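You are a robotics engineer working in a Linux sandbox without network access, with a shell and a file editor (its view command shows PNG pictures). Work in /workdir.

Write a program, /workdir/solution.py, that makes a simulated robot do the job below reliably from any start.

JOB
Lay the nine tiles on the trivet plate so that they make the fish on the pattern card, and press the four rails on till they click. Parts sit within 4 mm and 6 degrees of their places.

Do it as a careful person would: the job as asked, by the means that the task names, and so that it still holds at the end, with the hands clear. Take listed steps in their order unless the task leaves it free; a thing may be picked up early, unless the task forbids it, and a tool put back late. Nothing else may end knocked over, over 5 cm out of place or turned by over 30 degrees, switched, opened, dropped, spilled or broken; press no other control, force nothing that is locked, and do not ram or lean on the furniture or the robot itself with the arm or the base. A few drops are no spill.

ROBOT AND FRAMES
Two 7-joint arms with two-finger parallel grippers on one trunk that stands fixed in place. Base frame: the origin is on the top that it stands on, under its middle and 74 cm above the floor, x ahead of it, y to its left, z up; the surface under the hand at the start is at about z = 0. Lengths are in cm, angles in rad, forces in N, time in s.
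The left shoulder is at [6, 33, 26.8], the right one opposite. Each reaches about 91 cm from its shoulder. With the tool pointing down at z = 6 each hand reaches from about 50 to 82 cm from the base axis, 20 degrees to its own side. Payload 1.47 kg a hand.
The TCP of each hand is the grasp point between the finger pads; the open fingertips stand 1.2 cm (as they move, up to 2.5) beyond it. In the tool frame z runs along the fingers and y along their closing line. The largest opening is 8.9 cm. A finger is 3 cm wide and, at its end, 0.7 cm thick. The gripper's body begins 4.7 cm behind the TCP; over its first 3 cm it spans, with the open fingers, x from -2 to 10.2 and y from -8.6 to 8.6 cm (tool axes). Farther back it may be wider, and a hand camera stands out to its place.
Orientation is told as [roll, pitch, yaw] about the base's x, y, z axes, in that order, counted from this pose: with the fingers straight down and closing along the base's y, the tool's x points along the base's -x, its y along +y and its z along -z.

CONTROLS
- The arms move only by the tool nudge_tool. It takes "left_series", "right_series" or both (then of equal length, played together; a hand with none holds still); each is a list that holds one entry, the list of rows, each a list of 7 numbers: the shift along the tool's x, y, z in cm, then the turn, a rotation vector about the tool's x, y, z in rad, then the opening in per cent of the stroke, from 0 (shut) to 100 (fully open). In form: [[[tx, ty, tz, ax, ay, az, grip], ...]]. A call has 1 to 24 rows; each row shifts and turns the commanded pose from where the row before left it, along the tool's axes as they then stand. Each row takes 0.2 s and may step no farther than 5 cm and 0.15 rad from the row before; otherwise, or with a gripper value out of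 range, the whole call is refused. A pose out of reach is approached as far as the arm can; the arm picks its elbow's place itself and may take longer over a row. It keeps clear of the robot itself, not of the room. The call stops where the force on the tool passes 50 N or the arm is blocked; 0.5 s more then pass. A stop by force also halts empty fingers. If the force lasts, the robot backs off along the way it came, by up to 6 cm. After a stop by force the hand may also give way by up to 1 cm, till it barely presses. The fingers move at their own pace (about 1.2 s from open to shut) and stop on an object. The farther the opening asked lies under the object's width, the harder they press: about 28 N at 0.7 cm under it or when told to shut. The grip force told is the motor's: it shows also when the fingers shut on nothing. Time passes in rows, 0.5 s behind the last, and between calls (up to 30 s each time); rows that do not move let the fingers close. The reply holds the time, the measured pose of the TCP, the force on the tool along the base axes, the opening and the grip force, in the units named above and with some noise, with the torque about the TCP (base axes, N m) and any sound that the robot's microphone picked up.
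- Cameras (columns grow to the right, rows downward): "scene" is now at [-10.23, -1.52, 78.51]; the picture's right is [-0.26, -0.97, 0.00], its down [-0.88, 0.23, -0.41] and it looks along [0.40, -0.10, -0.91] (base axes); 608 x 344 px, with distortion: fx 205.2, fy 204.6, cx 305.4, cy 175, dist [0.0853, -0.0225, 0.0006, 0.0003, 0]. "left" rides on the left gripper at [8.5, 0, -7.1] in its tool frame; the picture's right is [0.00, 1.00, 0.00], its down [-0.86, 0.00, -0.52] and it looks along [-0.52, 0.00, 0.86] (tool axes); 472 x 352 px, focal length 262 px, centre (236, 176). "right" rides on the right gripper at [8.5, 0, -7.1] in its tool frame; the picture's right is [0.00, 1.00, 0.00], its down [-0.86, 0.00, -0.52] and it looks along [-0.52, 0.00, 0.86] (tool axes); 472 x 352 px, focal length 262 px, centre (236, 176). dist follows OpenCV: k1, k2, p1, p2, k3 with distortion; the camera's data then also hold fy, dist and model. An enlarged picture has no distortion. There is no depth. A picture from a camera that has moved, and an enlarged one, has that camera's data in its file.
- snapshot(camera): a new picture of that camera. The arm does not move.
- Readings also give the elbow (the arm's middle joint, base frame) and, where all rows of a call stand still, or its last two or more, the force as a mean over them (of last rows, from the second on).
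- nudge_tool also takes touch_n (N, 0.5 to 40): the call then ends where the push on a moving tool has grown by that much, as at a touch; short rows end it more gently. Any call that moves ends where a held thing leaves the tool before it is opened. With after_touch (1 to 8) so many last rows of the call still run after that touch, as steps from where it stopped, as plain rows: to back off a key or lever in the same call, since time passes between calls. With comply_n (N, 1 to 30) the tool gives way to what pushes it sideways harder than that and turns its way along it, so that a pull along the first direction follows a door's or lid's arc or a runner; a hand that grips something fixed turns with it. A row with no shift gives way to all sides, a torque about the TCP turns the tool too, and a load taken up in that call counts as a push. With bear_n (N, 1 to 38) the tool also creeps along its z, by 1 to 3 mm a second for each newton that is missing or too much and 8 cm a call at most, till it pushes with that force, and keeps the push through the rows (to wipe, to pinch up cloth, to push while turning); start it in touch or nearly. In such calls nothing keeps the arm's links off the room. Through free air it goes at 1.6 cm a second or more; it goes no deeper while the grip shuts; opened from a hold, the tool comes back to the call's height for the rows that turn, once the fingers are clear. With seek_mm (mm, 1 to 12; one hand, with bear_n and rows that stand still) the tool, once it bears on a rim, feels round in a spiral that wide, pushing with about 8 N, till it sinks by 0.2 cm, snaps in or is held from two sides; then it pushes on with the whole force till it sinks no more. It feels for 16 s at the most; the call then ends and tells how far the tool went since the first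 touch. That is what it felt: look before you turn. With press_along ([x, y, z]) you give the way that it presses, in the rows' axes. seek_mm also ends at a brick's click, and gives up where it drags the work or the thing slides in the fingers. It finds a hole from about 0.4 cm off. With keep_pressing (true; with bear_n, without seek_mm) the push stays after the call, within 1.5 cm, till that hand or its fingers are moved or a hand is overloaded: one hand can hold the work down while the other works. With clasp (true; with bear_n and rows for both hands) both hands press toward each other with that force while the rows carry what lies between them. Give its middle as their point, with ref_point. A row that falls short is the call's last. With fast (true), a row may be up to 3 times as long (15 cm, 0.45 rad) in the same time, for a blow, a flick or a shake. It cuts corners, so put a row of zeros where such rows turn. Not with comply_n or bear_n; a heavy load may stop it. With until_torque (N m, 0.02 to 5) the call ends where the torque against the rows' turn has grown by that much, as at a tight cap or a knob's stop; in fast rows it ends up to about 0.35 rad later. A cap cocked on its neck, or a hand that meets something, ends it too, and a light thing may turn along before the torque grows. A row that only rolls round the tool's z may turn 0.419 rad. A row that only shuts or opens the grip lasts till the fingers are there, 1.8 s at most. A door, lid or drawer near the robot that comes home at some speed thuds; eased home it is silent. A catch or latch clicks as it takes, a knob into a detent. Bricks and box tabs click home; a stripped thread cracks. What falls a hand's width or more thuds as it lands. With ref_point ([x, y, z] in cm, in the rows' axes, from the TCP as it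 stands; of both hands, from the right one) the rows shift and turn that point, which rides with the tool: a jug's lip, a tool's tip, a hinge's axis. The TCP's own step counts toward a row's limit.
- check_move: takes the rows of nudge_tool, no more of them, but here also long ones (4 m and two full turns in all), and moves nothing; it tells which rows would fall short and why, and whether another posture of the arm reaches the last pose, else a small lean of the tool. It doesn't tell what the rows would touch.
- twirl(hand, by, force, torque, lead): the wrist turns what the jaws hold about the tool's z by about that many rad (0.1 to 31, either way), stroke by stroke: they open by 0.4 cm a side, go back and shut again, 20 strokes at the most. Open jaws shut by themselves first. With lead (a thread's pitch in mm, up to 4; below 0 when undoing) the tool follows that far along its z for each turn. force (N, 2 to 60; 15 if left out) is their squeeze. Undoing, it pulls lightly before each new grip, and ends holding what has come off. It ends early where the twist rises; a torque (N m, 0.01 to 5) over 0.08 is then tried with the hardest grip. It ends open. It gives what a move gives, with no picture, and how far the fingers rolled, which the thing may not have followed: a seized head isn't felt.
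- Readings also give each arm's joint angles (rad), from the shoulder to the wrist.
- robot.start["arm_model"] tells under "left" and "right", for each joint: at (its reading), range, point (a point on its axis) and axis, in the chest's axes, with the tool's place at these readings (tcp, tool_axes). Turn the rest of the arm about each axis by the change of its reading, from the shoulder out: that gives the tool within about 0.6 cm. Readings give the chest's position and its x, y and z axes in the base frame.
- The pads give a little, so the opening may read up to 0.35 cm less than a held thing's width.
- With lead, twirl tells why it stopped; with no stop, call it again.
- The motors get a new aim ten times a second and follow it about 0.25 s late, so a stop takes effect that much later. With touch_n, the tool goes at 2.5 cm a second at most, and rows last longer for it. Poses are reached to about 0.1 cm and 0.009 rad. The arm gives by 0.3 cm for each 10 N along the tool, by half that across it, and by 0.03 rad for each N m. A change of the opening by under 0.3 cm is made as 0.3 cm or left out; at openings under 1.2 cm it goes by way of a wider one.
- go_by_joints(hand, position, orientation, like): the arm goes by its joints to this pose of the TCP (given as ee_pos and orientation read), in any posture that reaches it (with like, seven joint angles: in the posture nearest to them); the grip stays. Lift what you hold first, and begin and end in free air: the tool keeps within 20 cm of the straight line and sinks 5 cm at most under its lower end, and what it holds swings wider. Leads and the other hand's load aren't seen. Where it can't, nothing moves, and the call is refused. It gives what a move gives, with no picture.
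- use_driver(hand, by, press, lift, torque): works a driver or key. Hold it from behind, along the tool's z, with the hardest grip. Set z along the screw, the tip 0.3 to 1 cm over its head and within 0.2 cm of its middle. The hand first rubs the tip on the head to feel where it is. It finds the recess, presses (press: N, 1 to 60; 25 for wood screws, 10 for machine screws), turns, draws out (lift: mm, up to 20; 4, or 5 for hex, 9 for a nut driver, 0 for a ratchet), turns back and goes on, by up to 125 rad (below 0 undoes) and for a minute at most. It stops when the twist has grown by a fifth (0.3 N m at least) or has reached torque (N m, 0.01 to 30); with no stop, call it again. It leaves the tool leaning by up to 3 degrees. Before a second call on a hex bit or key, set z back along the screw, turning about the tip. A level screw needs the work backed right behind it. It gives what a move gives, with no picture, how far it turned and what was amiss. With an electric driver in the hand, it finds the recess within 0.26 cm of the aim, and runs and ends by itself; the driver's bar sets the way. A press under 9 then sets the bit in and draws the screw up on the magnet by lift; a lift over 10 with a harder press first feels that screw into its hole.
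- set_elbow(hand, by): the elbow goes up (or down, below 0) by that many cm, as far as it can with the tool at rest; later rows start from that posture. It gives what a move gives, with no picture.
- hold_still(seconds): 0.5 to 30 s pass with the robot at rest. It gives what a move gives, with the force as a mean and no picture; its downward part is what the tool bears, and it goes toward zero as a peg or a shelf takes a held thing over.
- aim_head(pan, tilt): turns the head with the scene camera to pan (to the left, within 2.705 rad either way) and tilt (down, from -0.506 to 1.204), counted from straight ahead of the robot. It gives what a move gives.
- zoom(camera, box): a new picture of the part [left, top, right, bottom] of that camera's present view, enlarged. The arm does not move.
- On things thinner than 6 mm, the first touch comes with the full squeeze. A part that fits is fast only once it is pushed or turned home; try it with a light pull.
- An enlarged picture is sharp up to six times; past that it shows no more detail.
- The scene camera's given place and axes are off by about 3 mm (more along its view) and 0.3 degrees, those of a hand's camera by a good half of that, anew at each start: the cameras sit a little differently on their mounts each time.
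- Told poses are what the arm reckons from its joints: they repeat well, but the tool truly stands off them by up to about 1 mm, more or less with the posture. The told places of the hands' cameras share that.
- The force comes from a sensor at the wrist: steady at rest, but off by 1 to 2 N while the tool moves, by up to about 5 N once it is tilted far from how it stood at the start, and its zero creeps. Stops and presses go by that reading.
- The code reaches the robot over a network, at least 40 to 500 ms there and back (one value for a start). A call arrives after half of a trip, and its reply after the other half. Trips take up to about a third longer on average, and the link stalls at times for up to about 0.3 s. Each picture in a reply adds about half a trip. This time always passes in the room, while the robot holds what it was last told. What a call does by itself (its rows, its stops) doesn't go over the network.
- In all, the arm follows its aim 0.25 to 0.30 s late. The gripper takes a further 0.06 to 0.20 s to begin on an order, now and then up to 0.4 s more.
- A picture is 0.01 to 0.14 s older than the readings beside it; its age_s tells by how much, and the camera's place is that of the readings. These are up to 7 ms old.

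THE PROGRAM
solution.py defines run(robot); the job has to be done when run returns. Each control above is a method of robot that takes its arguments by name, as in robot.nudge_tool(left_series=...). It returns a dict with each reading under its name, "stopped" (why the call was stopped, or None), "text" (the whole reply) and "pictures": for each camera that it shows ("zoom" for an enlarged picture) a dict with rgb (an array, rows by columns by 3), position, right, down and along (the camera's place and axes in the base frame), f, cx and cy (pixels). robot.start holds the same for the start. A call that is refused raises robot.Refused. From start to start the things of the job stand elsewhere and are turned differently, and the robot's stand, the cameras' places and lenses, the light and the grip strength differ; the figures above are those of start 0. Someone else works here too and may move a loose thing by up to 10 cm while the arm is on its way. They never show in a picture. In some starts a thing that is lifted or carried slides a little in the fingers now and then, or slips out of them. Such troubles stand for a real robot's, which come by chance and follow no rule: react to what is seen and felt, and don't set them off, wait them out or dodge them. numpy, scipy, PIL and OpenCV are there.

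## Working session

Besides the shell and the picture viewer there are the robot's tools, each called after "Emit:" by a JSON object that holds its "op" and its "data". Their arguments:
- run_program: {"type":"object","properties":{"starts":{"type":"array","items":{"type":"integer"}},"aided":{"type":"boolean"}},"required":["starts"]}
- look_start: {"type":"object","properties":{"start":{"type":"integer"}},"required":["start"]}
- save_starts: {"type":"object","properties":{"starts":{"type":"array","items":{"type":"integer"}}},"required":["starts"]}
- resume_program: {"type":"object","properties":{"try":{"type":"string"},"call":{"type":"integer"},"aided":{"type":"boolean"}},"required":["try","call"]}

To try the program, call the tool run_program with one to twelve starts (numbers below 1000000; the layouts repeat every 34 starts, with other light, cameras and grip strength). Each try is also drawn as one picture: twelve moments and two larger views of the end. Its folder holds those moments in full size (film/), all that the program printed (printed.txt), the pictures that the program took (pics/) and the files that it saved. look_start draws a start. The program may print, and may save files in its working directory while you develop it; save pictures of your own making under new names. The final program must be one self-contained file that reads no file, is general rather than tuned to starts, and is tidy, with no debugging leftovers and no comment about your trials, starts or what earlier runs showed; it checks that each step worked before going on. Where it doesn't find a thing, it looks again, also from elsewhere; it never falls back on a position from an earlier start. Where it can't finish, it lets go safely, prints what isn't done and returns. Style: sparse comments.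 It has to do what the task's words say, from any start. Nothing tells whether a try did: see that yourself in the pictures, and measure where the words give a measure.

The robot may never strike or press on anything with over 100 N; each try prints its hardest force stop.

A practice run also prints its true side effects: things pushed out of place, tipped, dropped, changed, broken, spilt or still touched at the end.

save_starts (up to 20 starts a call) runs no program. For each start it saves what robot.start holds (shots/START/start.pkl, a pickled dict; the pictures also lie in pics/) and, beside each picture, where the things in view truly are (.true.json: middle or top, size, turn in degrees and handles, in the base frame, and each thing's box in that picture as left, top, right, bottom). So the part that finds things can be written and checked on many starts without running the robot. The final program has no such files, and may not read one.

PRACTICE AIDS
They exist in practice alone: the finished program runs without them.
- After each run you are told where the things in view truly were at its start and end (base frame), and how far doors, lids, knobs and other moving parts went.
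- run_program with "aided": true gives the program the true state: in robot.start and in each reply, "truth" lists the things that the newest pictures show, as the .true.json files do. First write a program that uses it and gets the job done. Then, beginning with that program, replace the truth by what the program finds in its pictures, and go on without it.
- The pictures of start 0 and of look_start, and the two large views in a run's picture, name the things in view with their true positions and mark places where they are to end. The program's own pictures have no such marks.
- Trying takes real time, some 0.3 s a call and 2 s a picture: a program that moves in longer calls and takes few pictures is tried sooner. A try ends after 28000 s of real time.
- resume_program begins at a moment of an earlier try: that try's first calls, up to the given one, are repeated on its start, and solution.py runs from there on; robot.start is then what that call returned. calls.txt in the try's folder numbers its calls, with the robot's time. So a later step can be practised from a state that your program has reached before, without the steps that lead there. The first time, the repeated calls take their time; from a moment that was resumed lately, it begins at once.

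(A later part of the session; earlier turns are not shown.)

```bash
cd /workdir && cat src/50_bench.py
```

```text
LAY_PITCH = 5.04
TILE_ORDER = (4, 1, 3, 5, 7, 0, 2, 6, 8)
SEATS = [(0, np.array([-PIN_LINE, 0, np.pi / 2])), (0, np.array([PIN_LINE, 0, np.pi / 2])),
         (1, np.array([0, -PIN_LINE, 0])), (1, np.array([0, PIN_LINE, 0]))]
PINS = np.array([compose(seat, (s * RAIL_HOLES[kind], 0, 0))[:2] for kind, seat in SEATS for s in (-1, 1)])
RAIL_TOPS = (THICKNESS, 1.9, 2.6, 3.3, 4.0)


def box_corners(centre, axes, low, high):
    return centre + np.array(list(itertools.product(*zip(low, high)))) @ axes.T


def cell_of(part):
    return np.r_[LAY_PITCH * CELLS[part.tile], 0]


class Bench:
    """Knows where the things lie, and looks for them."""

    def __init__(self, rig):
        self.rig, self.room = rig, rig.room
        self.parts, self.plate, self.plate_known = [], None, False
        self.finder = self.planner = None
        self.working = set(HANDS)
        self.calibrated = set()
        self.table = [np.zeros(2)]
        self.leads = []
        self.charted = True

    def lift_hands(self):
        rows = {}
        for hand in HANDS:
            p, R = self.rig.pose(hand)
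            rows[hand + "_series"] = [[[*map(float, R.T @ UP * max(46 - p[2], 0) / 10), 0, 0, 0, 100]] * 10]
        self.rig.call("nudge_tool", **rows)

    def read_card(self):
        rig = self.rig
        for pan in (0, 0.5, -0.5):
            rig.aim(pan, 0.85)
            sighting = find_card(rig.zoom(box_corners(np.zeros(3), turn3(pan), (40, -40, 0), (80, 40, 25))))
            if sighting is None:
                continue
            if self.planner is None:
                self.room.card = sighting[0]
                self.planner = Planner(self.room)
                self.use(None)
            middle = card_point(sighting[0], 0, 0) - rig.head["position"]
            rig.aim(np.arctan2(middle[1], middle[0]), np.arctan2(-middle[2], np.linalg.norm(middle[:2])))
            view = rig.zoom(card_point(sighting[0], *(12 * SQUARE).T))
            sighting = find_card(view)
            pattern = sighting and read_pattern(view, sighting[1])
            if pattern is not None:
                self.room.card, self.finder = sighting[0], TileFinder(pattern)
                self.table += list(placed(sighting[0], np.array([(s * CARD_HALF, CARD_FOOT, 0) for s in (-1, 1)]))[:, :2])
                return
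        raise Setback("the pattern card was not made out")

    def rise(self, hand):
        p, R = self.rig.pose(hand)
        if p[2] < 8:
            self.rig.glide(hand, [(np.r_[p[:2], 9], R)])

    def use(self, hand):
        """Sends every arm but this one to rest."""
        for other in sorted(self.working - {hand}, key=lambda h: -self.rig.pose(h)[0][2]):
            self.rise(other)
            self.rig.travel(other, self.planner.rest[other])
            self.working.discard(other)
        if hand:
            self.working.add(hand)
            self.rise(hand)

    def reach(self, poses, margin, opening, hands=HANDS):
        """Brings a hand to one of the poses, the one at work if it can. Gives that hand, or None."""
        for hand in sorted(hands, key=lambda h: (h not in self.working, h not in self.calibrated)):
            q = self.rig.best_posture(hand, poses, margin, opening, self.planner.rest)
            if q is not None:
                self.use(hand)
                self.rig.set_opening(hand, opening)
                self.rig.travel(hand, q)
                return hand

    def tile(self, index):
        return next((part for part in self.parts if part.tile == index), None)

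    def rail_on(self, seat):
        return next((part for part in self.laid() if np.allclose(part.seat[:2], seat[:2])), None)

    def laid(self):
        return [part for part in self.parts if part.seat is not None]

    def loose(self):
        return [part for part in self.parts if part.seat is None]

    def missing(self):
        return len(self.parts) < 13 or not self.plate_known

    def over_plate(self, part):
        return np.abs(placed(relative(self.plate, part.pose), part.rim())[:, :2]).max(1).min() < PLATE_HALF

    def forget(self, part, lead):
        self.parts.remove(part)
        self.leads.append(np.array(lead[:2]))

    def distance(self, points, but=None):
        """Distance to the plate, its pins and the parts."""
        local = (points - at_height(self.plate[:2], 0)) @ turn3(self.plate[2])
        plate = box_distance(np.abs(local) - [PLATE_HALF, PLATE_HALF, PLATE_TOP])
        tab = box_distance(np.abs(local - [0, PLATE_HALF, 0]) - [2.1, 3.6, PLATE_TOP])
        pins = box_distance(np.abs(local[:, None] - at_height(PINS, 0)) - [0.3, 0.3, LAID_TOP]).min(1)
        return np.minimum.reduce([plate, tab, pins] + [part.distance(points) for part in self.parts if part is not but])

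    def move_plate(self, pose):
        for part in self.laid():
            part.lay(compose(pose, relative(self.plate, part.pose)), part.centre[2])
        self.plate = pose

    def lose_plate(self):
        self.plate_known = False
        self.leads.append(self.plate[:2])
        raise Setback("the plate is not where it was seen")

    def enter(self, part):
        if self.room.card_distance(part.centre) > 0:
            print("DEV found", part.name, part.centre.round(1), np.degrees(part.axes[2, :2]).round(0), "ON EDGE" * part.on_edge) if self.calibrated else 0  # DEV
            self.parts.append(part)
            self.table.append(part.centre[:2])

    def adopt(self, part):
        """Counts a part as laid if it lies at its place or near enough to be slid there."""
        pose = relative(self.plate, part.pose)
        if part.rail is None:
            off = pose - cell_of(part)
            if np.abs(off[:2]).max() < 1.2 and abs(off[2]) < 0.3 and part.lies_on(PLATE_TOP):
                part.seat = cell_of(part)
        elif not part.on_edge and part.centre[2] < LAID_TOP + 0.7 and part.axes[2, 2] > np.cos(0.075):
            for kind, seat in SEATS:
                if (kind == part.rail and np.linalg.norm(pose[:2] - seat[:2]) < 0.6 and abs(np.sin(pose[2] - seat[2])) < 0.05
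                        and self.rail_on(seat) is None):
                    part.seat = seat
        if part.seat is not None:
            part.lay(part.pose, LAID_TOP)
        return part.seat is not None

    def strange_rails(self, view, kind, tops, but=None):
        """Rails of a kind in a view that are not among the known ones."""
        known = [part for part in self.parts if part.rail is not None and part is not but]

        def strange(centre, axes):
            pixel = view.project(centre)
            return not any(abs(axes[:, 0] @ part.axes[:, 0]) > 0.98 and (np.abs(
                (view.on_level(pixel, part.centre[2]) - part.centre) @ part.axes[:, :2]) < (2.5, 1.3)).all() for part in known)

        for top in tops:
            found = [Part(centre, axes, rail=seen) for seen, centre, axes in find_rails(view, top) if strange(centre, axes)]
            known += found
            if any(part.rail == kind for part in found):
                return [part for part in found if part.rail == kind]
        standing = find_rails_on_edge(view, kind) if view.tool and view.position[2] < 35 else []
        return [Part(centre, axes, rail=kind, on_edge=True) for centre, axes in standing if strange(centre, axes)]

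    def note(self, view, lead=None):
        """Enters the missing things that a view shows; near a lead it looks harder."""
        if not self.plate_known:
            sighting = find_plate(view)
            if sighting and self.room.card_distance(np.r_[sighting[0][:2], 0]) > 0:
                self.move_plate(sighting[0])
                self.plate_known = sighting[1]
        if any(self.tile(index) is None for index in range(9)):
            for index, centre, axes, _ in self.finder.all(view):
                if self.tile(index) is None:
                    self.enter(Part(centre, axes, tile=index))
        for index in range(9) if lead is not None else ():
            found = self.tile(index) is None and self.finder.search(view, index, lead, 12)
            if found:
                self.enter(Part(*found, tile=index))
        for kind in (0, 1):
            wanted = 2 - sum(part.rail == kind for part in self.parts)
            for part in self.strange_rails(view, kind, RAIL_TOPS if view.tool else RAIL_TOPS[:1])[:wanted] if wanted else []:
                self.enter(part)

    def peer(self, place, height):
        """A hand camera's view down on a place, or None."""
        options = []
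        for hand, lean in itertools.product(HANDS, (0, 10)):
            base = self.room.arms[hand].base
            azimuth = np.arctan2(*(place - base)[::-1])
            eye = base + unit(azimuth) * np.clip(np.linalg.norm(place - base) + lean, 26, 66)
            turned = tool_axes(azimuth + np.arange(4) * np.pi / 2, CAMERA_TILT)
            cost = np.linalg.norm(eye - place) + 0.05 * np.linalg.norm(place - base) - 4 * (hand in self.working)
            options.append((cost, hand, [(np.r_[eye, height] - R @ CAMERA_AT, R) for R in turned]))
        for _, hand, poses in sorted(options, key=lambda option: option[0]):
            if self.reach(poses, 3.0, STROKE, [hand]):
                return self.rig.look(hand)

    def peer_round(self, places, height, close=False):
        for place in places:
            place = np.array(place[:2], float)
            view = self.missing() and self.peer(place, height)
            if view:
                self.note(view, place if close else None)

    def survey(self):
        """Looks where things went missing, then from the head, then all round, till everything is known."""
        self.peer_round(self.leads[-3:], 30, True)
        if self.missing():
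            self.use(None)
            self.rig.aim(0, 1.15)
        for x, y in itertools.product((47, 8), (0, -38, 38)):
            if self.missing():
                self.note(self.rig.zoom(box_corners(np.array([x, y, 0]), np.eye(3), (-27, -27, 0), (27, 27, 0))))
        print("DEV head survey", len(self.parts), self.plate_known)  # DEV
        if self.plate is not None and not self.plate_known:
            self.peer_round([self.plate], 36)
        self.peer_round([lead + 7 * unit(a) for lead in self.leads[-2:] for a in (0, 2.1, 4.2)], 25, True)
        self.peer_round([(8, 12), (8, -12), (20, -52), (0, -60), (45, -30), (35, 0), (45, 30), (20, 52), (0, 60)], 42)
        if not self.missing():
            self.leads = []

    def view_plate(self, quarters, hands):
        """A hand with its view of the whole plate, turned by any of so many quarter turns; or None."""
        yaws = self.plate[2] + np.array(quarters) * np.pi / 2
        for height in (17, 23):
            hand = self.reach([(np.r_[self.plate[:2] - 3 * unit(a), height], tool_axes(a)) for a in yaws], 2.5, STROKE, hands)
            if hand:
                return self.rig.look(hand)

    def calibrate(self, hand):
        """Finds how the hand's camera sits, from views of the plate with the hand turned all ways."""
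        views, poses = [], []
        for quarter in range(4):
            view = self.view_plate([quarter], [hand])
            pose, support = fit_plate(view, self.plate, 1.3) if view else (None, np.zeros(2))
            if support.min() > 25:
                views.append(view)
                poses.append(pose)
                self.move_plate(pose)
        if views:
            self.rig.mount[hand], pose = fit_mount(views, poses)
            self.move_plate(pose)
        elif not self.laid():
            self.lose_plate()
        self.calibrated.add(hand)
        print("DEV mount", hand, len(views), self.rig.mount[hand].round(4), self.plate.round(3))  # DEV

    def fit(self, view, part, centre, axes, free):
        """Fits a part; gives its centre and axes, or None."""
        if part.rail is None:
            centre, axes, match = self.finder.fit(view, part.tile, centre, axes, free)
        else:
            fitter = fit_rail_on_edge if part.on_edge else fit_rail
            centre, axes, match = fitter(view, part.rail, centre, axes, [k for k in free if k != 3])
        self.match = round(match, 2)  # DEV
        return (centre, axes) if match > (0.82 if part.rail is None else 0.45) else None

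    def measure(self, view, part, guess):
        """Fits a part from a guess, level where it lies flat on the table or the plate. Tells whether it is there."""
        fit = guess and self.fit(view, part, *guess, ANYHOW)
        if not fit:
            return False
        part.centre, part.axes = fit
        for level in (0, PLATE_TOP):
            if part.lies_on(level):
                top = level + part.thickness
                part.lay(flat_pose(view.on_level(view.project(part.centre), top), part.axes), top)
                part.centre, part.axes = self.fit(view, part, part.centre, part.axes, LEVEL) or (part.centre, part.axes)
                break
        return True

    def refind(self, view, part):
        """Measures a part anew; forgets it if it isn't there."""
        if part.rail is None:
            if (self.measure(view, part, (part.centre, part.axes))
                    or self.measure(view, part, self.finder.search(view, part.tile, part.centre[:2], 11))):
                return True
        else:
            others = self.strange_rails(view, part.rail, RAIL_TOPS, part)
            for other in sorted(others, key=lambda o: np.linalg.norm(o.centre - part.centre)) + [part] * part.on_edge:
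                part.on_edge = other.on_edge
                if self.measure(view, part, (other.centre, other.axes @ turn3(np.pi * (other.axes[:, 0] @ part.axes[:, 0] < 0)))):
                    return True
        self.forget(part, part.centre)
        return False

    def sight_plate(self, view, whole):
        """Measures the plate by its edges and by the parts that lie on it; the edges lead if the view holds it whole."""
        fits = [(part, self.fit(view, part, part.centre, part.axes, LEVEL)) for part in self.laid()]
        fits = [(part, *fit) for part, fit in fits if fit]
        marks, pixels = np.zeros((0, 3)), np.zeros((0, 2))
        for part, centre, axes in fits:
            spots = at_height(1.8 * SQUARE if part.rail is None else [(s * RAIL_HOLES[part.rail], 0) for s in (-1, 1)], 0)
            spots = spots[view.sees(centre + spots @ axes.T)]
            marks = np.vstack([marks, placed(relative(self.plate, part.pose), spots) + LAID_TOP * UP])
            pixels = np.vstack([pixels, view.project(centre + spots @ axes.T)])
        pose, support = fit_plate(view, self.plate)
        if support.min() < (25 if whole else 10) or not whole and len(fits) > 1:
            if not fits:
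                self.lose_plate()
            pose = self.plate + np.r_[np.median([centre[:2] - part.centre[:2] for part, centre, _ in fits], axis=0), 0]
        z = view.position[2]  # DEV
        pose = register(view, pose, marks, pixels, 1.0 if whole else 0.25)
        print("DEV plate", (relative(self.plate, pose) * [10, 10, 57.3]).round(1), support, len(marks), round(view.position[2] - z, 2))  # DEV
        self.move_plate(pose)

    def chart(self):
        """Measures where the laid parts lie on the plate; those that are off their places count as loose again."""
        view = self.view_plate(range(4), self.calibrated) or self.view_plate(range(4), HANDS)
        if view is None:
            raise Setback("there is no room to look at the plate")
        self.sight_plate(view, True)
        for part in self.laid():
            if part.rail is not None:
                part.centre, part.axes = self.fit(view, part, part.centre, part.axes, LEVEL) or (part.centre, part.axes)
            elif all(other.distance(part.centre - UP) > 3.5 for other in self.loose() if self.over_plate(other)):
                part.seat = None
                if self.refind(view, part):
                    self.adopt(part)
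        self.charted = True
        print("DEV chart", *[f"{p.tile}:{(wrap((relative(self.plate, p.pose) - p.seat) * [1, 1, 2]) * [10, 10, 28.6]).round(1)}" for p in self.laid()])  # DEV

    def tile_corners(self, part):
        return placed(relative(self.plate, part.pose), at_height(TILE_SIDE / 2 * SQUARE, 0))[:, :2]

    def overhang(self, part, seat):
        """How far a tile stands into the room of a rail."""
        return (self.tile_corners(part) @ seat[:2]).max() / PIN_LINE - (PIN_LINE - RAIL_WIDTH / 2)

    def crookedness(self, part):
        """Above zero if a laid tile would be in the way of the next tile or rail."""
        off = np.abs(self.tile_corners(part) - part.seat[:2] - TILE_SIDE / 2 * SQUARE).max() - 0.28
        if any(other.rail is None for other in self.loose()):
            return off
        return max([off] + [self.overhang(part, seat) + 0.02 for _, seat in SEATS if self.rail_on(seat) is None])
```

```bash
cd /workdir && cat src/60_job.py
```

```text
class Job:
    def __init__(self, robot):
        self.rig = Rig(robot)
        self.bench = Bench(self.rig)
        self.held = None
        self.trail = []
        self.tries = Counter()

    def takes(self, part, grips, stand_in=None):
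        return self.bench.planner.takes(stand_in or part, grips, lambda points: self.bench.distance(points, part))

    def laying_grips(self, part, goal):
        """Upright grips, as deep as the fingers' room at the goal allows."""
        grips = []
        for turn in part.turns:
            deep = part.grip(DEEP, turn)
            tips = fingertips(*tool_for(deep, goal, LAID_TOP), part.width + 0.6, tip_length(part.width))
            roomy = part.rail is None and self.bench.distance(tips, part).min() > 0.2
            grips.append(deep if roomy else part.grip(SHALLOW, turn))
        return grips

    def resting_places(self, part):
        """Free poses on the open table, the likeliest first."""
        bench = self.bench
        hull = ConvexHull(np.vstack([bench.table, placed(bench.plate, at_height(PLATE_HALF * SQUARE, 0))[:, :2]])).equations
        yaws = part.pose[2] + np.arange(1 if part.rail is None else 4) * np.pi / 4
        poses = np.array(list(itertools.product(range(18, 62, 3), range(-48, 49, 3), yaws)))
        poses = poses[(poses[:, :2] @ hull[:, :2].T + hull[:, 2]).max(1) < 0]
        rims = np.array([placed(pose, part.rim()) for pose in poses])
        free = bench.distance(rims.reshape(-1, 3) + 0.5 * UP, part).reshape(len(poses), -1).min(1) - 3 * part.on_edge
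        room = np.minimum(bench.room.fixed_distance(rims).min(1), 18)
        cost = 0.05 * np.linalg.norm(poses[:, :2] - part.centre[:2], axis=1) - room - np.minimum(free, 4)
        chosen = []
        for i in np.argsort(cost):
            if free[i] > 2.0 and all(np.linalg.norm(poses[i, :2] - c[:2]) > 8 for c in chosen):
                chosen.append(poses[i])
        return chosen[:12]

    def staging_plan(self, part, goals, least):
        """A plan that brings the part to a place from where it is easier to lay, or None."""
        planner = self.bench.planner
        takes = self.takes(part, part.any_grips())
        takes = sorted(takes, key=lambda take: take.cost + 3 * max(2.5 - take.margin, 0))[:60]
        best = None
        for pose in self.resting_places(part) if takes else []:
            stand_in = Part(np.r_[pose[:2], THICKNESS], turn3(pose[2]), part.tile, part.rail)
            onward = planner.plans(stand_in, self.takes(part, self.laying_grips(stand_in, goals[0]), stand_in), goals, LAID_TOP)
            if not onward or onward[0].margin < least:
                continue
            there = planner.routes(part, takes, [pose + [0, 0, turn] for turn in part.turns], part.thickness)
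            if there and there[0].margin > least:
                best, least = there[0], min(there[0].margin, onward[0].margin) + 0.3
                if least > min(2.0, max(take.margin for take in takes)):
                    break
        return best

    def fetch(self, part, seats):
        """Carries a part over one of its seats and gives that seat; or only to a better place, and gives None."""
        bench = self.bench
        goals = [compose(bench.plate, seat) for seat in seats]
        takes = self.takes(part, self.laying_grips(part, goals[0])) if part.lies_on(0) and not part.on_edge else []
        plan = next(iter(bench.planner.routes(part, takes, goals, LAID_TOP) if takes else []), None)
        staging = None
        if plan is None or plan.margin < 1.5:
            staging = self.staging_plan(part, goals, -0.3 if plan is None else plan.margin + 0.4)
        elif plan.cost > 6:
            staging = self.staging_plan(part, goals, 1.5)
            staging = staging if staging and staging.cost < plan.cost - 2 else None
        if plan is None and staging is None:
            raise Setback(f"no way was found to bring {part.name} to its place")
        print("DEV plan", part.name, part.centre.round(1), plan and (plan.hand, round(float(plan.cost), 1), round(float(plan.margin), 1), plan.bend), "t", self.rig.state["t"])  # DEV
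        print("DEV STAGING", staging.goal.round(1), staging.hand, round(staging.cost, 1), round(staging.margin, 1), np.arccos(-staging.grip.axes[2, 2]).round(2), staging.grip.offset.round(1)) if staging else 0  # DEV
        plan = staging or plan
        if plan.hand not in bench.calibrated:
            bench.calibrate(plan.hand)
        if not self.take(part, plan):
            return None
        self.carry(plan)
        if staging:
            return self.put_down(plan.goal)
        return next(seat for seat, goal in zip(seats, goals) if goal is plan.goal)

    def holds(self):
        part, hand, _ = self.held
        return abs(self.rig.opening(hand) - part.width + 0.1) < 0.45

    def check_hold(self):
        if not self.holds():
            raise Setback(f"{self.held[0].name} is not in the fingers")

    def take(self, part, plan):
        """Grips a part; False if it lies too far from where the plan has it."""
        rig, bench, hand = self.rig, self.bench, plan.hand
        bench.use(hand)
        rig.set_opening(hand, part.width + 1.1)
        rig.travel(hand, plan.hover)
        centre, axes, width = part.centre, part.axes, part.width
        if not bench.refind(rig.look(hand), part):
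            raise Setback(f"{part.name} is not where it was seen")
        shift, turn = part.centre - centre, Rotation.from_matrix(part.axes @ axes.T).magnitude()
        print("DEV refind", bench.match, shift.round(2), round(turn, 2), np.degrees(part.axes[2, :2]).round(1))  # DEV
        if bench.adopt(part) or np.linalg.norm(shift) > 1.8 or abs(shift[2]) > 0.3 or turn > 0.1 or width != part.width:
            return False
        p, R = part.tool(plan.grip)
        part.missed.append((p, R))
        if bench.distance(fingertips(p, R, width + 1.1, tip_length(width)), part).min() < 0.15:
            rig.set_opening(hand, width + 0.6)
        rig.glide(hand, [(p - 3 * R[:, 2], R), (p - 1.4 * R[:, 2], R)])
        if rig.feel(hand, p - rig.pose(hand)[0]) and rig.pose(hand)[0][2] > p[2] + 0.35:
            raise Setback(f"the fingers came down on something by {part.name}")
        at, axes = rig.pose(hand)
        self.held = part, hand, Grip(part.axes.T @ (at - part.centre), part.axes.T @ axes)
        self.trail = [(at, axes)]
        rig.set_opening(hand, width - 0.8)
        print("DEV gripped", rig.opening(hand), rig.state[hand + "_gripper_force"], (at - p).round(2), "depth", round(tip_length(width) - self.held[2].offset[2], 2))  # DEV
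        self.check_hold()
        part.missed.pop()
        return True

    def carry(self, plan):
        part, hand, _ = self.held
        p, R = self.trail[0]
        way = carry_way(part.pose, plan.goal, plan.spin, plan.bend)
        tops = np.maximum(CARRY_GAP + part.thickness, part.centre[2] + 2.2 - 0.2 * np.arange(len(way)))
        tops[-1] = CARRY_GAP + part.thickness
        self.trail += [(p + 1.5 * UP, R), *zip(*tool_for(plan.grip, way, tops))]
        stopped = self.rig.glide(hand, self.trail[1:])
        print("DEV carry stopped", stopped, self.rig.pose(hand)[0].round(1)) if stopped else 0  # DEV
        self.check_hold()
        if stopped or np.linalg.norm(self.rig.pose(hand)[0] - self.trail[-1][0]) > 1.0:
            raise Setback(f"{part.name} could not be carried: {stopped}")

    def let_go(self):
        part, hand, _ = self.held
        self.rig.set_opening(hand, max(part.width, self.rig.opening(hand)) + 0.6)
        self.held = None
        p, R = self.rig.pose(hand)
        self.rig.glide(hand, [(p - 1.5 * R[:, 2], R), (p - 1.5 * R[:, 2] + 3.5 * UP, R)])

    def tipping_pose(self, pose):
        """The tool's pose that leans a rail on edge past its tipping point, and where the rail then comes to lie."""
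        part, hand, grip = self.held
        options = []
        for side in (-1, 1):
            edge = np.array([0, side * THICKNESS / 2, -RAIL_WIDTH])
            axes = turn3(pose[2]) @ Rotation.from_rotvec([-side * 0.68, 0, 0]).as_matrix()
            p, R = placed(pose, edge * [1, 1, 0] + UP) + axes @ (grip.offset - edge), axes @ grip.axes
            q, reached = self.rig.room.arms[hand].inverse(self.rig.room.joints[hand][None], p, R, 20)
            margin = self.bench.planner.margins(hand, q, part.width)[0] if reached[0] else -1
            options.append((margin, (p, R), compose(pose, (0, side * (THICKNESS + RAIL_WIDTH) / 2, 0))))
        margin, tool, landing = max(options, key=lambda option: option[0])
        if margin < 0.3:
            raise Setback("there is no room to lay a rail flat")
        return tool, landing

    def put_down(self, pose):
        part, hand, grip = self.held
        tool = tool_for(grip, pose, THICKNESS + 1.5)
        if part.on_edge:
            tool, pose = self.tipping_pose(pose)
        self.rig.glide(hand, [tool])
        self.rig.feel(hand, -1.9 * UP)
        self.check_hold()
        self.let_go()
        part.on_edge = False
        part.lay(pose, THICKNESS)
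        part.missed = []

    def recover(self):
        """Empties the hand after a setback: what it still holds goes back the way it came."""
        if self.held is None:
            return
        rig, (part, hand, grip) = self.rig, self.held
        if self.holds() and len(self.trail) > 1:
            p, R = rig.pose(hand)
            k = np.argmin([np.linalg.norm(at - p) + 5 * np.linalg.norm(axes - R) for at, axes in self.trail[1:]]) + 1
            rig.glide(hand, [(np.r_[p[:2], self.trail[k][0][2]], R), *self.trail[k:0:-1]])
        kept = self.holds()
        if kept or rig.opening(hand) > part.width - 0.5:
            rig.feel(hand, (tip_length(part.width) + 0.1 - rig.pose(hand)[0][2]) * UP)
        else:
            rig.shift(hand, 1.5 * UP)
        p, R = rig.pose(hand)
        self.let_go()
        if not kept or np.linalg.norm(p - self.trail[0][0]) > 1:
            self.bench.forget(part, p - R @ grip.axes.T @ grip.offset)
            self.bench.charted = not self.bench.laid()

    def sight_held(self):
        """Measures the plate and the part in the fingers in one picture. Gives the grip as it truly is."""
        bench, (part, hand, grip) = self.bench, self.held
        view = self.rig.look(hand)
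        p, R = view.tool
        axes = R @ grip.axes.T
        centre = p - axes @ grip.offset
        whole = view.open.copy()
        view.hide(box_corners(centre, axes, np.r_[-part.half - 0.3, -THICKNESS], np.r_[part.half + 0.3, 0.1]))
        bench.sight_plate(view, False)
        view.open = whole
        fit = bench.fit(view, part, centre, axes, ANYHOW)
        if fit is None and part.rail is None:
            fit = bench.finder.search(view, part.tile, centre[:2], 3)
        if fit is None or fit[1][2, 2] < np.cos(0.2):
            raise Setback(f"{part.name} does not sit well in the fingers")
        free = fit  # DEV
        if fit[1][2, 2] > np.cos(0.06):
            level = turn3(flat_pose(*fit)[2])
            if part.rail is not None and abs(fit[0][2] - centre[2]) < 0.45:
                fit = bench.fit(view, part, view.on_level(view.project(fit[0]), centre[2]), level, LEVEL) or fit
            else:
                fit = bench.fit(view, part, fit[0], level, RAISED) or fit
        centre, axes = fit
        seen = Grip(axes.T @ (p - centre), axes.T @ R)
        print("DEV held", bench.match, (seen.offset - grip.offset).round(2), np.degrees(Rotation.from_matrix(seen.axes @ grip.axes.T).as_rotvec()).round(1), np.degrees(free[1][2, :2]).round(1))  # DEV
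        self.held = part, hand, seen
        return seen

    def lower(self, pose):
        """Lowers the held part over a pose on the plate till it touches. Gives how far it then stands above its seat."""
        rig, (_, hand, grip) = self.rig, self.held
        above = tool_for(grip, compose(self.bench.plate, pose), LAID_TOP + THICKNESS + 0.35)
        rig.glide(hand, [(np.r_[above[0][:2], max(rig.pose(hand)[0][2] - 0.3, above[0][2])], above[1]), above], 1.0)
        rig.settle(hand, *above)
        self.check_hold()
        rig.feel(hand, -(THICKNESS + 0.8) * UP)
        self.check_hold()
        p, R = rig.pose(hand)
        return (p - R @ grip.axes.T @ grip.offset)[2] - LAID_TOP

    def lay_tile(self, part):
        """Lowers a tile a little outside its cell and slides it up to its neighbours."""
        rig, bench = self.rig, self.bench
        cell = self.fetch(part, [cell_of(part)])
        if cell is None:
            return
        grip, hand = self.sight_held(), self.held[1]
        bench.charted = False
        outside = cell + np.r_[0.42 * CELLS[part.tile], 0]
        height = self.lower(outside)
        print("DEV lowered", round(height, 2))  # DEV
        if height > THICKNESS - 0.2:
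            raise Setback(f"{part.name} came down on something")
        way = [tool_for(grip, compose(bench.plate, pose), LAID_TOP + height + 0.13) for pose in (outside, cell)]
        rig.glide(hand, way, 0.15)
        rig.settle(hand, *way[1])
        self.let_go()
        part.lay(compose(bench.plate, cell), LAID_TOP)
        part.seat = cell

    def touch(self, part, opening, along=0.0):
        """Sets the fingertips on a laid part. Gives the hand and the height of the touch above a seated top."""
        spot = part.centre + along * part.axes[:, 0]
        hand = self.bench.reach([(spot + 6 * UP, tool_axes(part.pose[2] + turn)) for turn in part.turns], 1.0, opening)
        if hand is None:
            raise Setback(f"{part.name} is out of reach")
        self.rig.glide(hand, [(spot + (tip_length(opening) + 1.5) * UP, self.rig.pose(hand)[1])])
        self.rig.feel(hand, -2.0 * UP)
        return hand, self.rig.pose(hand)[0][2] - tip_length(opening) - LAID_TOP

    def slide_tile(self, part):
        """Draws a laid tile straight with the fingertips on its face."""
        rig, bench = self.rig, self.bench
        bench.charted = False
        hand, height = self.touch(part, 2.8)
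        if abs(height) > 0.4:
            raise Setback(f"{part.name} does not lie flat")
        goal = compose(bench.plate, part.seat * 1.005)
        p, R = rig.pose(hand)
        p, R = p + np.r_[goal[:2] - part.pose[:2], 0], turn3(wrap(goal[2] - part.pose[2])) @ R
        print("DEV SLIDE", part.name, round(height, 2), round(bench.crookedness(part), 2))  # DEV
        for _ in range(3):
            at = rig.pose(hand)[0]
            rig.bear(hand, 11, rig.rows(hand, [(np.r_[p[:2], at[2]], R)], 0.1, 0.025))
            if np.linalg.norm((rig.pose(hand)[0] - p)[:2]) < 0.06:
                break
        rig.shift(hand, 2 * UP, 1.0)

    def set_rail(self, part, seat):
        """Lowers a rail onto its pins, a hair outside where tiles stand close."""
        bench = self.bench
        seat = self.fetch(part, [seat, seat + [0, 0, np.pi]])
        if seat is None:
            return
        outward = seat[:2] / PIN_LINE
        bias = np.clip(max(bench.overhang(tile, seat) for tile in bench.laid() if tile.rail is None) + 0.1, 0.02, 0.08)
        for out, along in ((0, 0), (0.05, 0), (0, 0.1), (0, -0.1), (-0.07, 0), (0.12, 0)):
            grip, hand = self.sight_held(), self.held[1]
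            height = self.lower(seat + np.r_[(bias + out) * outward + along * unit(seat[2]), 0])
            print("DEV lowered", round(height, 2), round(bias, 2), out, along)  # DEV
            if height < THICKNESS - 0.2:
                self.let_go()
                part.lay(compose(bench.plate, seat), LAID_TOP)
                part.seat = seat
                return
            self.rig.shift(hand, (CARRY_GAP - PLATE_TOP - height) * UP, 1.0)
        bench.charted = False
        raise Setback(f"{part.name} does not go onto its pins")

    def press_rail(self, part):
        """Presses a rail till it snaps home; failing that, compares its top with the tiles'."""
        rig, bench = self.rig, self.bench
        hand, start = self.touch(part, 0.0)
        if not -0.4 < start < 0.8:
            part.seat = None
            bench.forget(part, part.centre)
            raise Setback(f"{part.name} does not sit on its pins")
        for force in (8, 16, 24, 30, 36):
            before = rig.pose(hand)[0][2]
            rig.nudge(hand, [[0] * 7] * 5, bear_n=force, comply_n=4)
            print("DEV press", force, round(start, 2), round(rig.pose(hand)[0][2] - tip_length(0) - LAID_TOP, 2), rig.state[hand + "_contact_force"], repr(rig.reply["text"][:150]) if before - rig.pose(hand)[0][2] > 0.06 else "")  # DEV
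            part.clicked = "click" in rig.reply["text"].lower()
            if part.clicked:
                break
        end = rig.pose(hand)[0][2] - tip_length(0) - LAID_TOP
        rig.shift(hand, 2.5 * UP, 1.0)
        bench.charted = False
        if not part.clicked:
            beside = min((tile for tile in bench.laid() if tile.rail is None), key=lambda t: np.linalg.norm(t.centre - part.centre))
            other, level = self.touch(beside, 0.0)
            print("DEV tile level", round(level, 2), round(end, 2))  # DEV
            part.clicked = other == hand and end < level + 0.04
            rig.shift(other, 2.5 * UP, 1.0)

    def steps(self):
        """What is to be done, the most pressing first, as (what, how often it may be tried, step, arguments)."""
        bench = self.bench
        if bench.missing():
            yield ("survey", len(bench.laid())), 6, bench.survey, ()
        if not bench.plate_known:
            return
        if not bench.charted:
            yield ("chart", len(bench.laid())), 40, bench.chart, ()
        tiles = [part for part in bench.laid() if part.rail is None]
        in_the_way = [part for part in bench.loose() if bench.over_plate(part)]
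        for part in sorted(tiles, key=bench.crookedness, reverse=True) if not in_the_way else ():
            if bench.crookedness(part) > 0:
                yield ("slide", part.tile), 4, self.slide_tile, (part,)
        for index in TILE_ORDER:
            part = bench.tile(index)
            if part is not None and part.seat is None:
                yield ("lay", index), 12, self.lay_tile, (part,)
        for number, (kind, seat) in enumerate(SEATS) if len(tiles) == 9 else ():
            part = bench.rail_on(seat)
            spare = [rail for rail in bench.loose() if rail.rail == kind]
            if part is not None and not part.clicked:
                yield ("press", number), 4, self.press_rail, (part,)
            elif part is None and spare:
                goal = compose(bench.plate, seat)[:2]
                part = min(spare, key=lambda rail: np.linalg.norm(rail.centre[:2] - goal) - 99 * (rail in in_the_way))
                yield ("set", number), 12, self.set_rail, (part, seat)

    def work(self):
        while True:
            chosen = next((step for step in self.steps() if self.tries[step[0]] < step[1]), None)
            if chosen is None:
                return
            what, _, step, arguments = chosen
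            self.tries[what] += 1
            if self.rig.state["t"] > 1500: return print("DEV OUT OF TIME")  # DEV
            try:
                step(*arguments)
            except Setback as setback:
                print("DEV SETBACK", setback, self.rig.state["t"])  # DEV
                self.recover()

    def undone(self):
        bench = self.bench
        left = []
        for index in range(9):
            part = bench.tile(index)
            if part is None or part.seat is None:
                left.append(f"tile {index + 1} is not laid")
            elif (np.abs(relative(bench.plate, part.pose) - part.seat) > (0.35, 0.35, 0.09)).any():
                left.append(f"tile {index + 1} lies off its place")
        rails = sum(part.clicked for part in bench.laid())
        return left + [f"{4 - rails} of the rails are not pressed on"] * (rails < 4)

    def run(self):
        bench = self.bench
        try:
            bench.lift_hands()
            bench.read_card()
            self.work()
            bench.use(None)
        except Setback as setback:
            print(f"Stopped: {setback}.")
        left = self.undone()
        print(f"Not done: {'; '.join(left)}." if left else "The fish is laid and the four rails are pressed on.")


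def run(robot):
    Job(robot).run()
```

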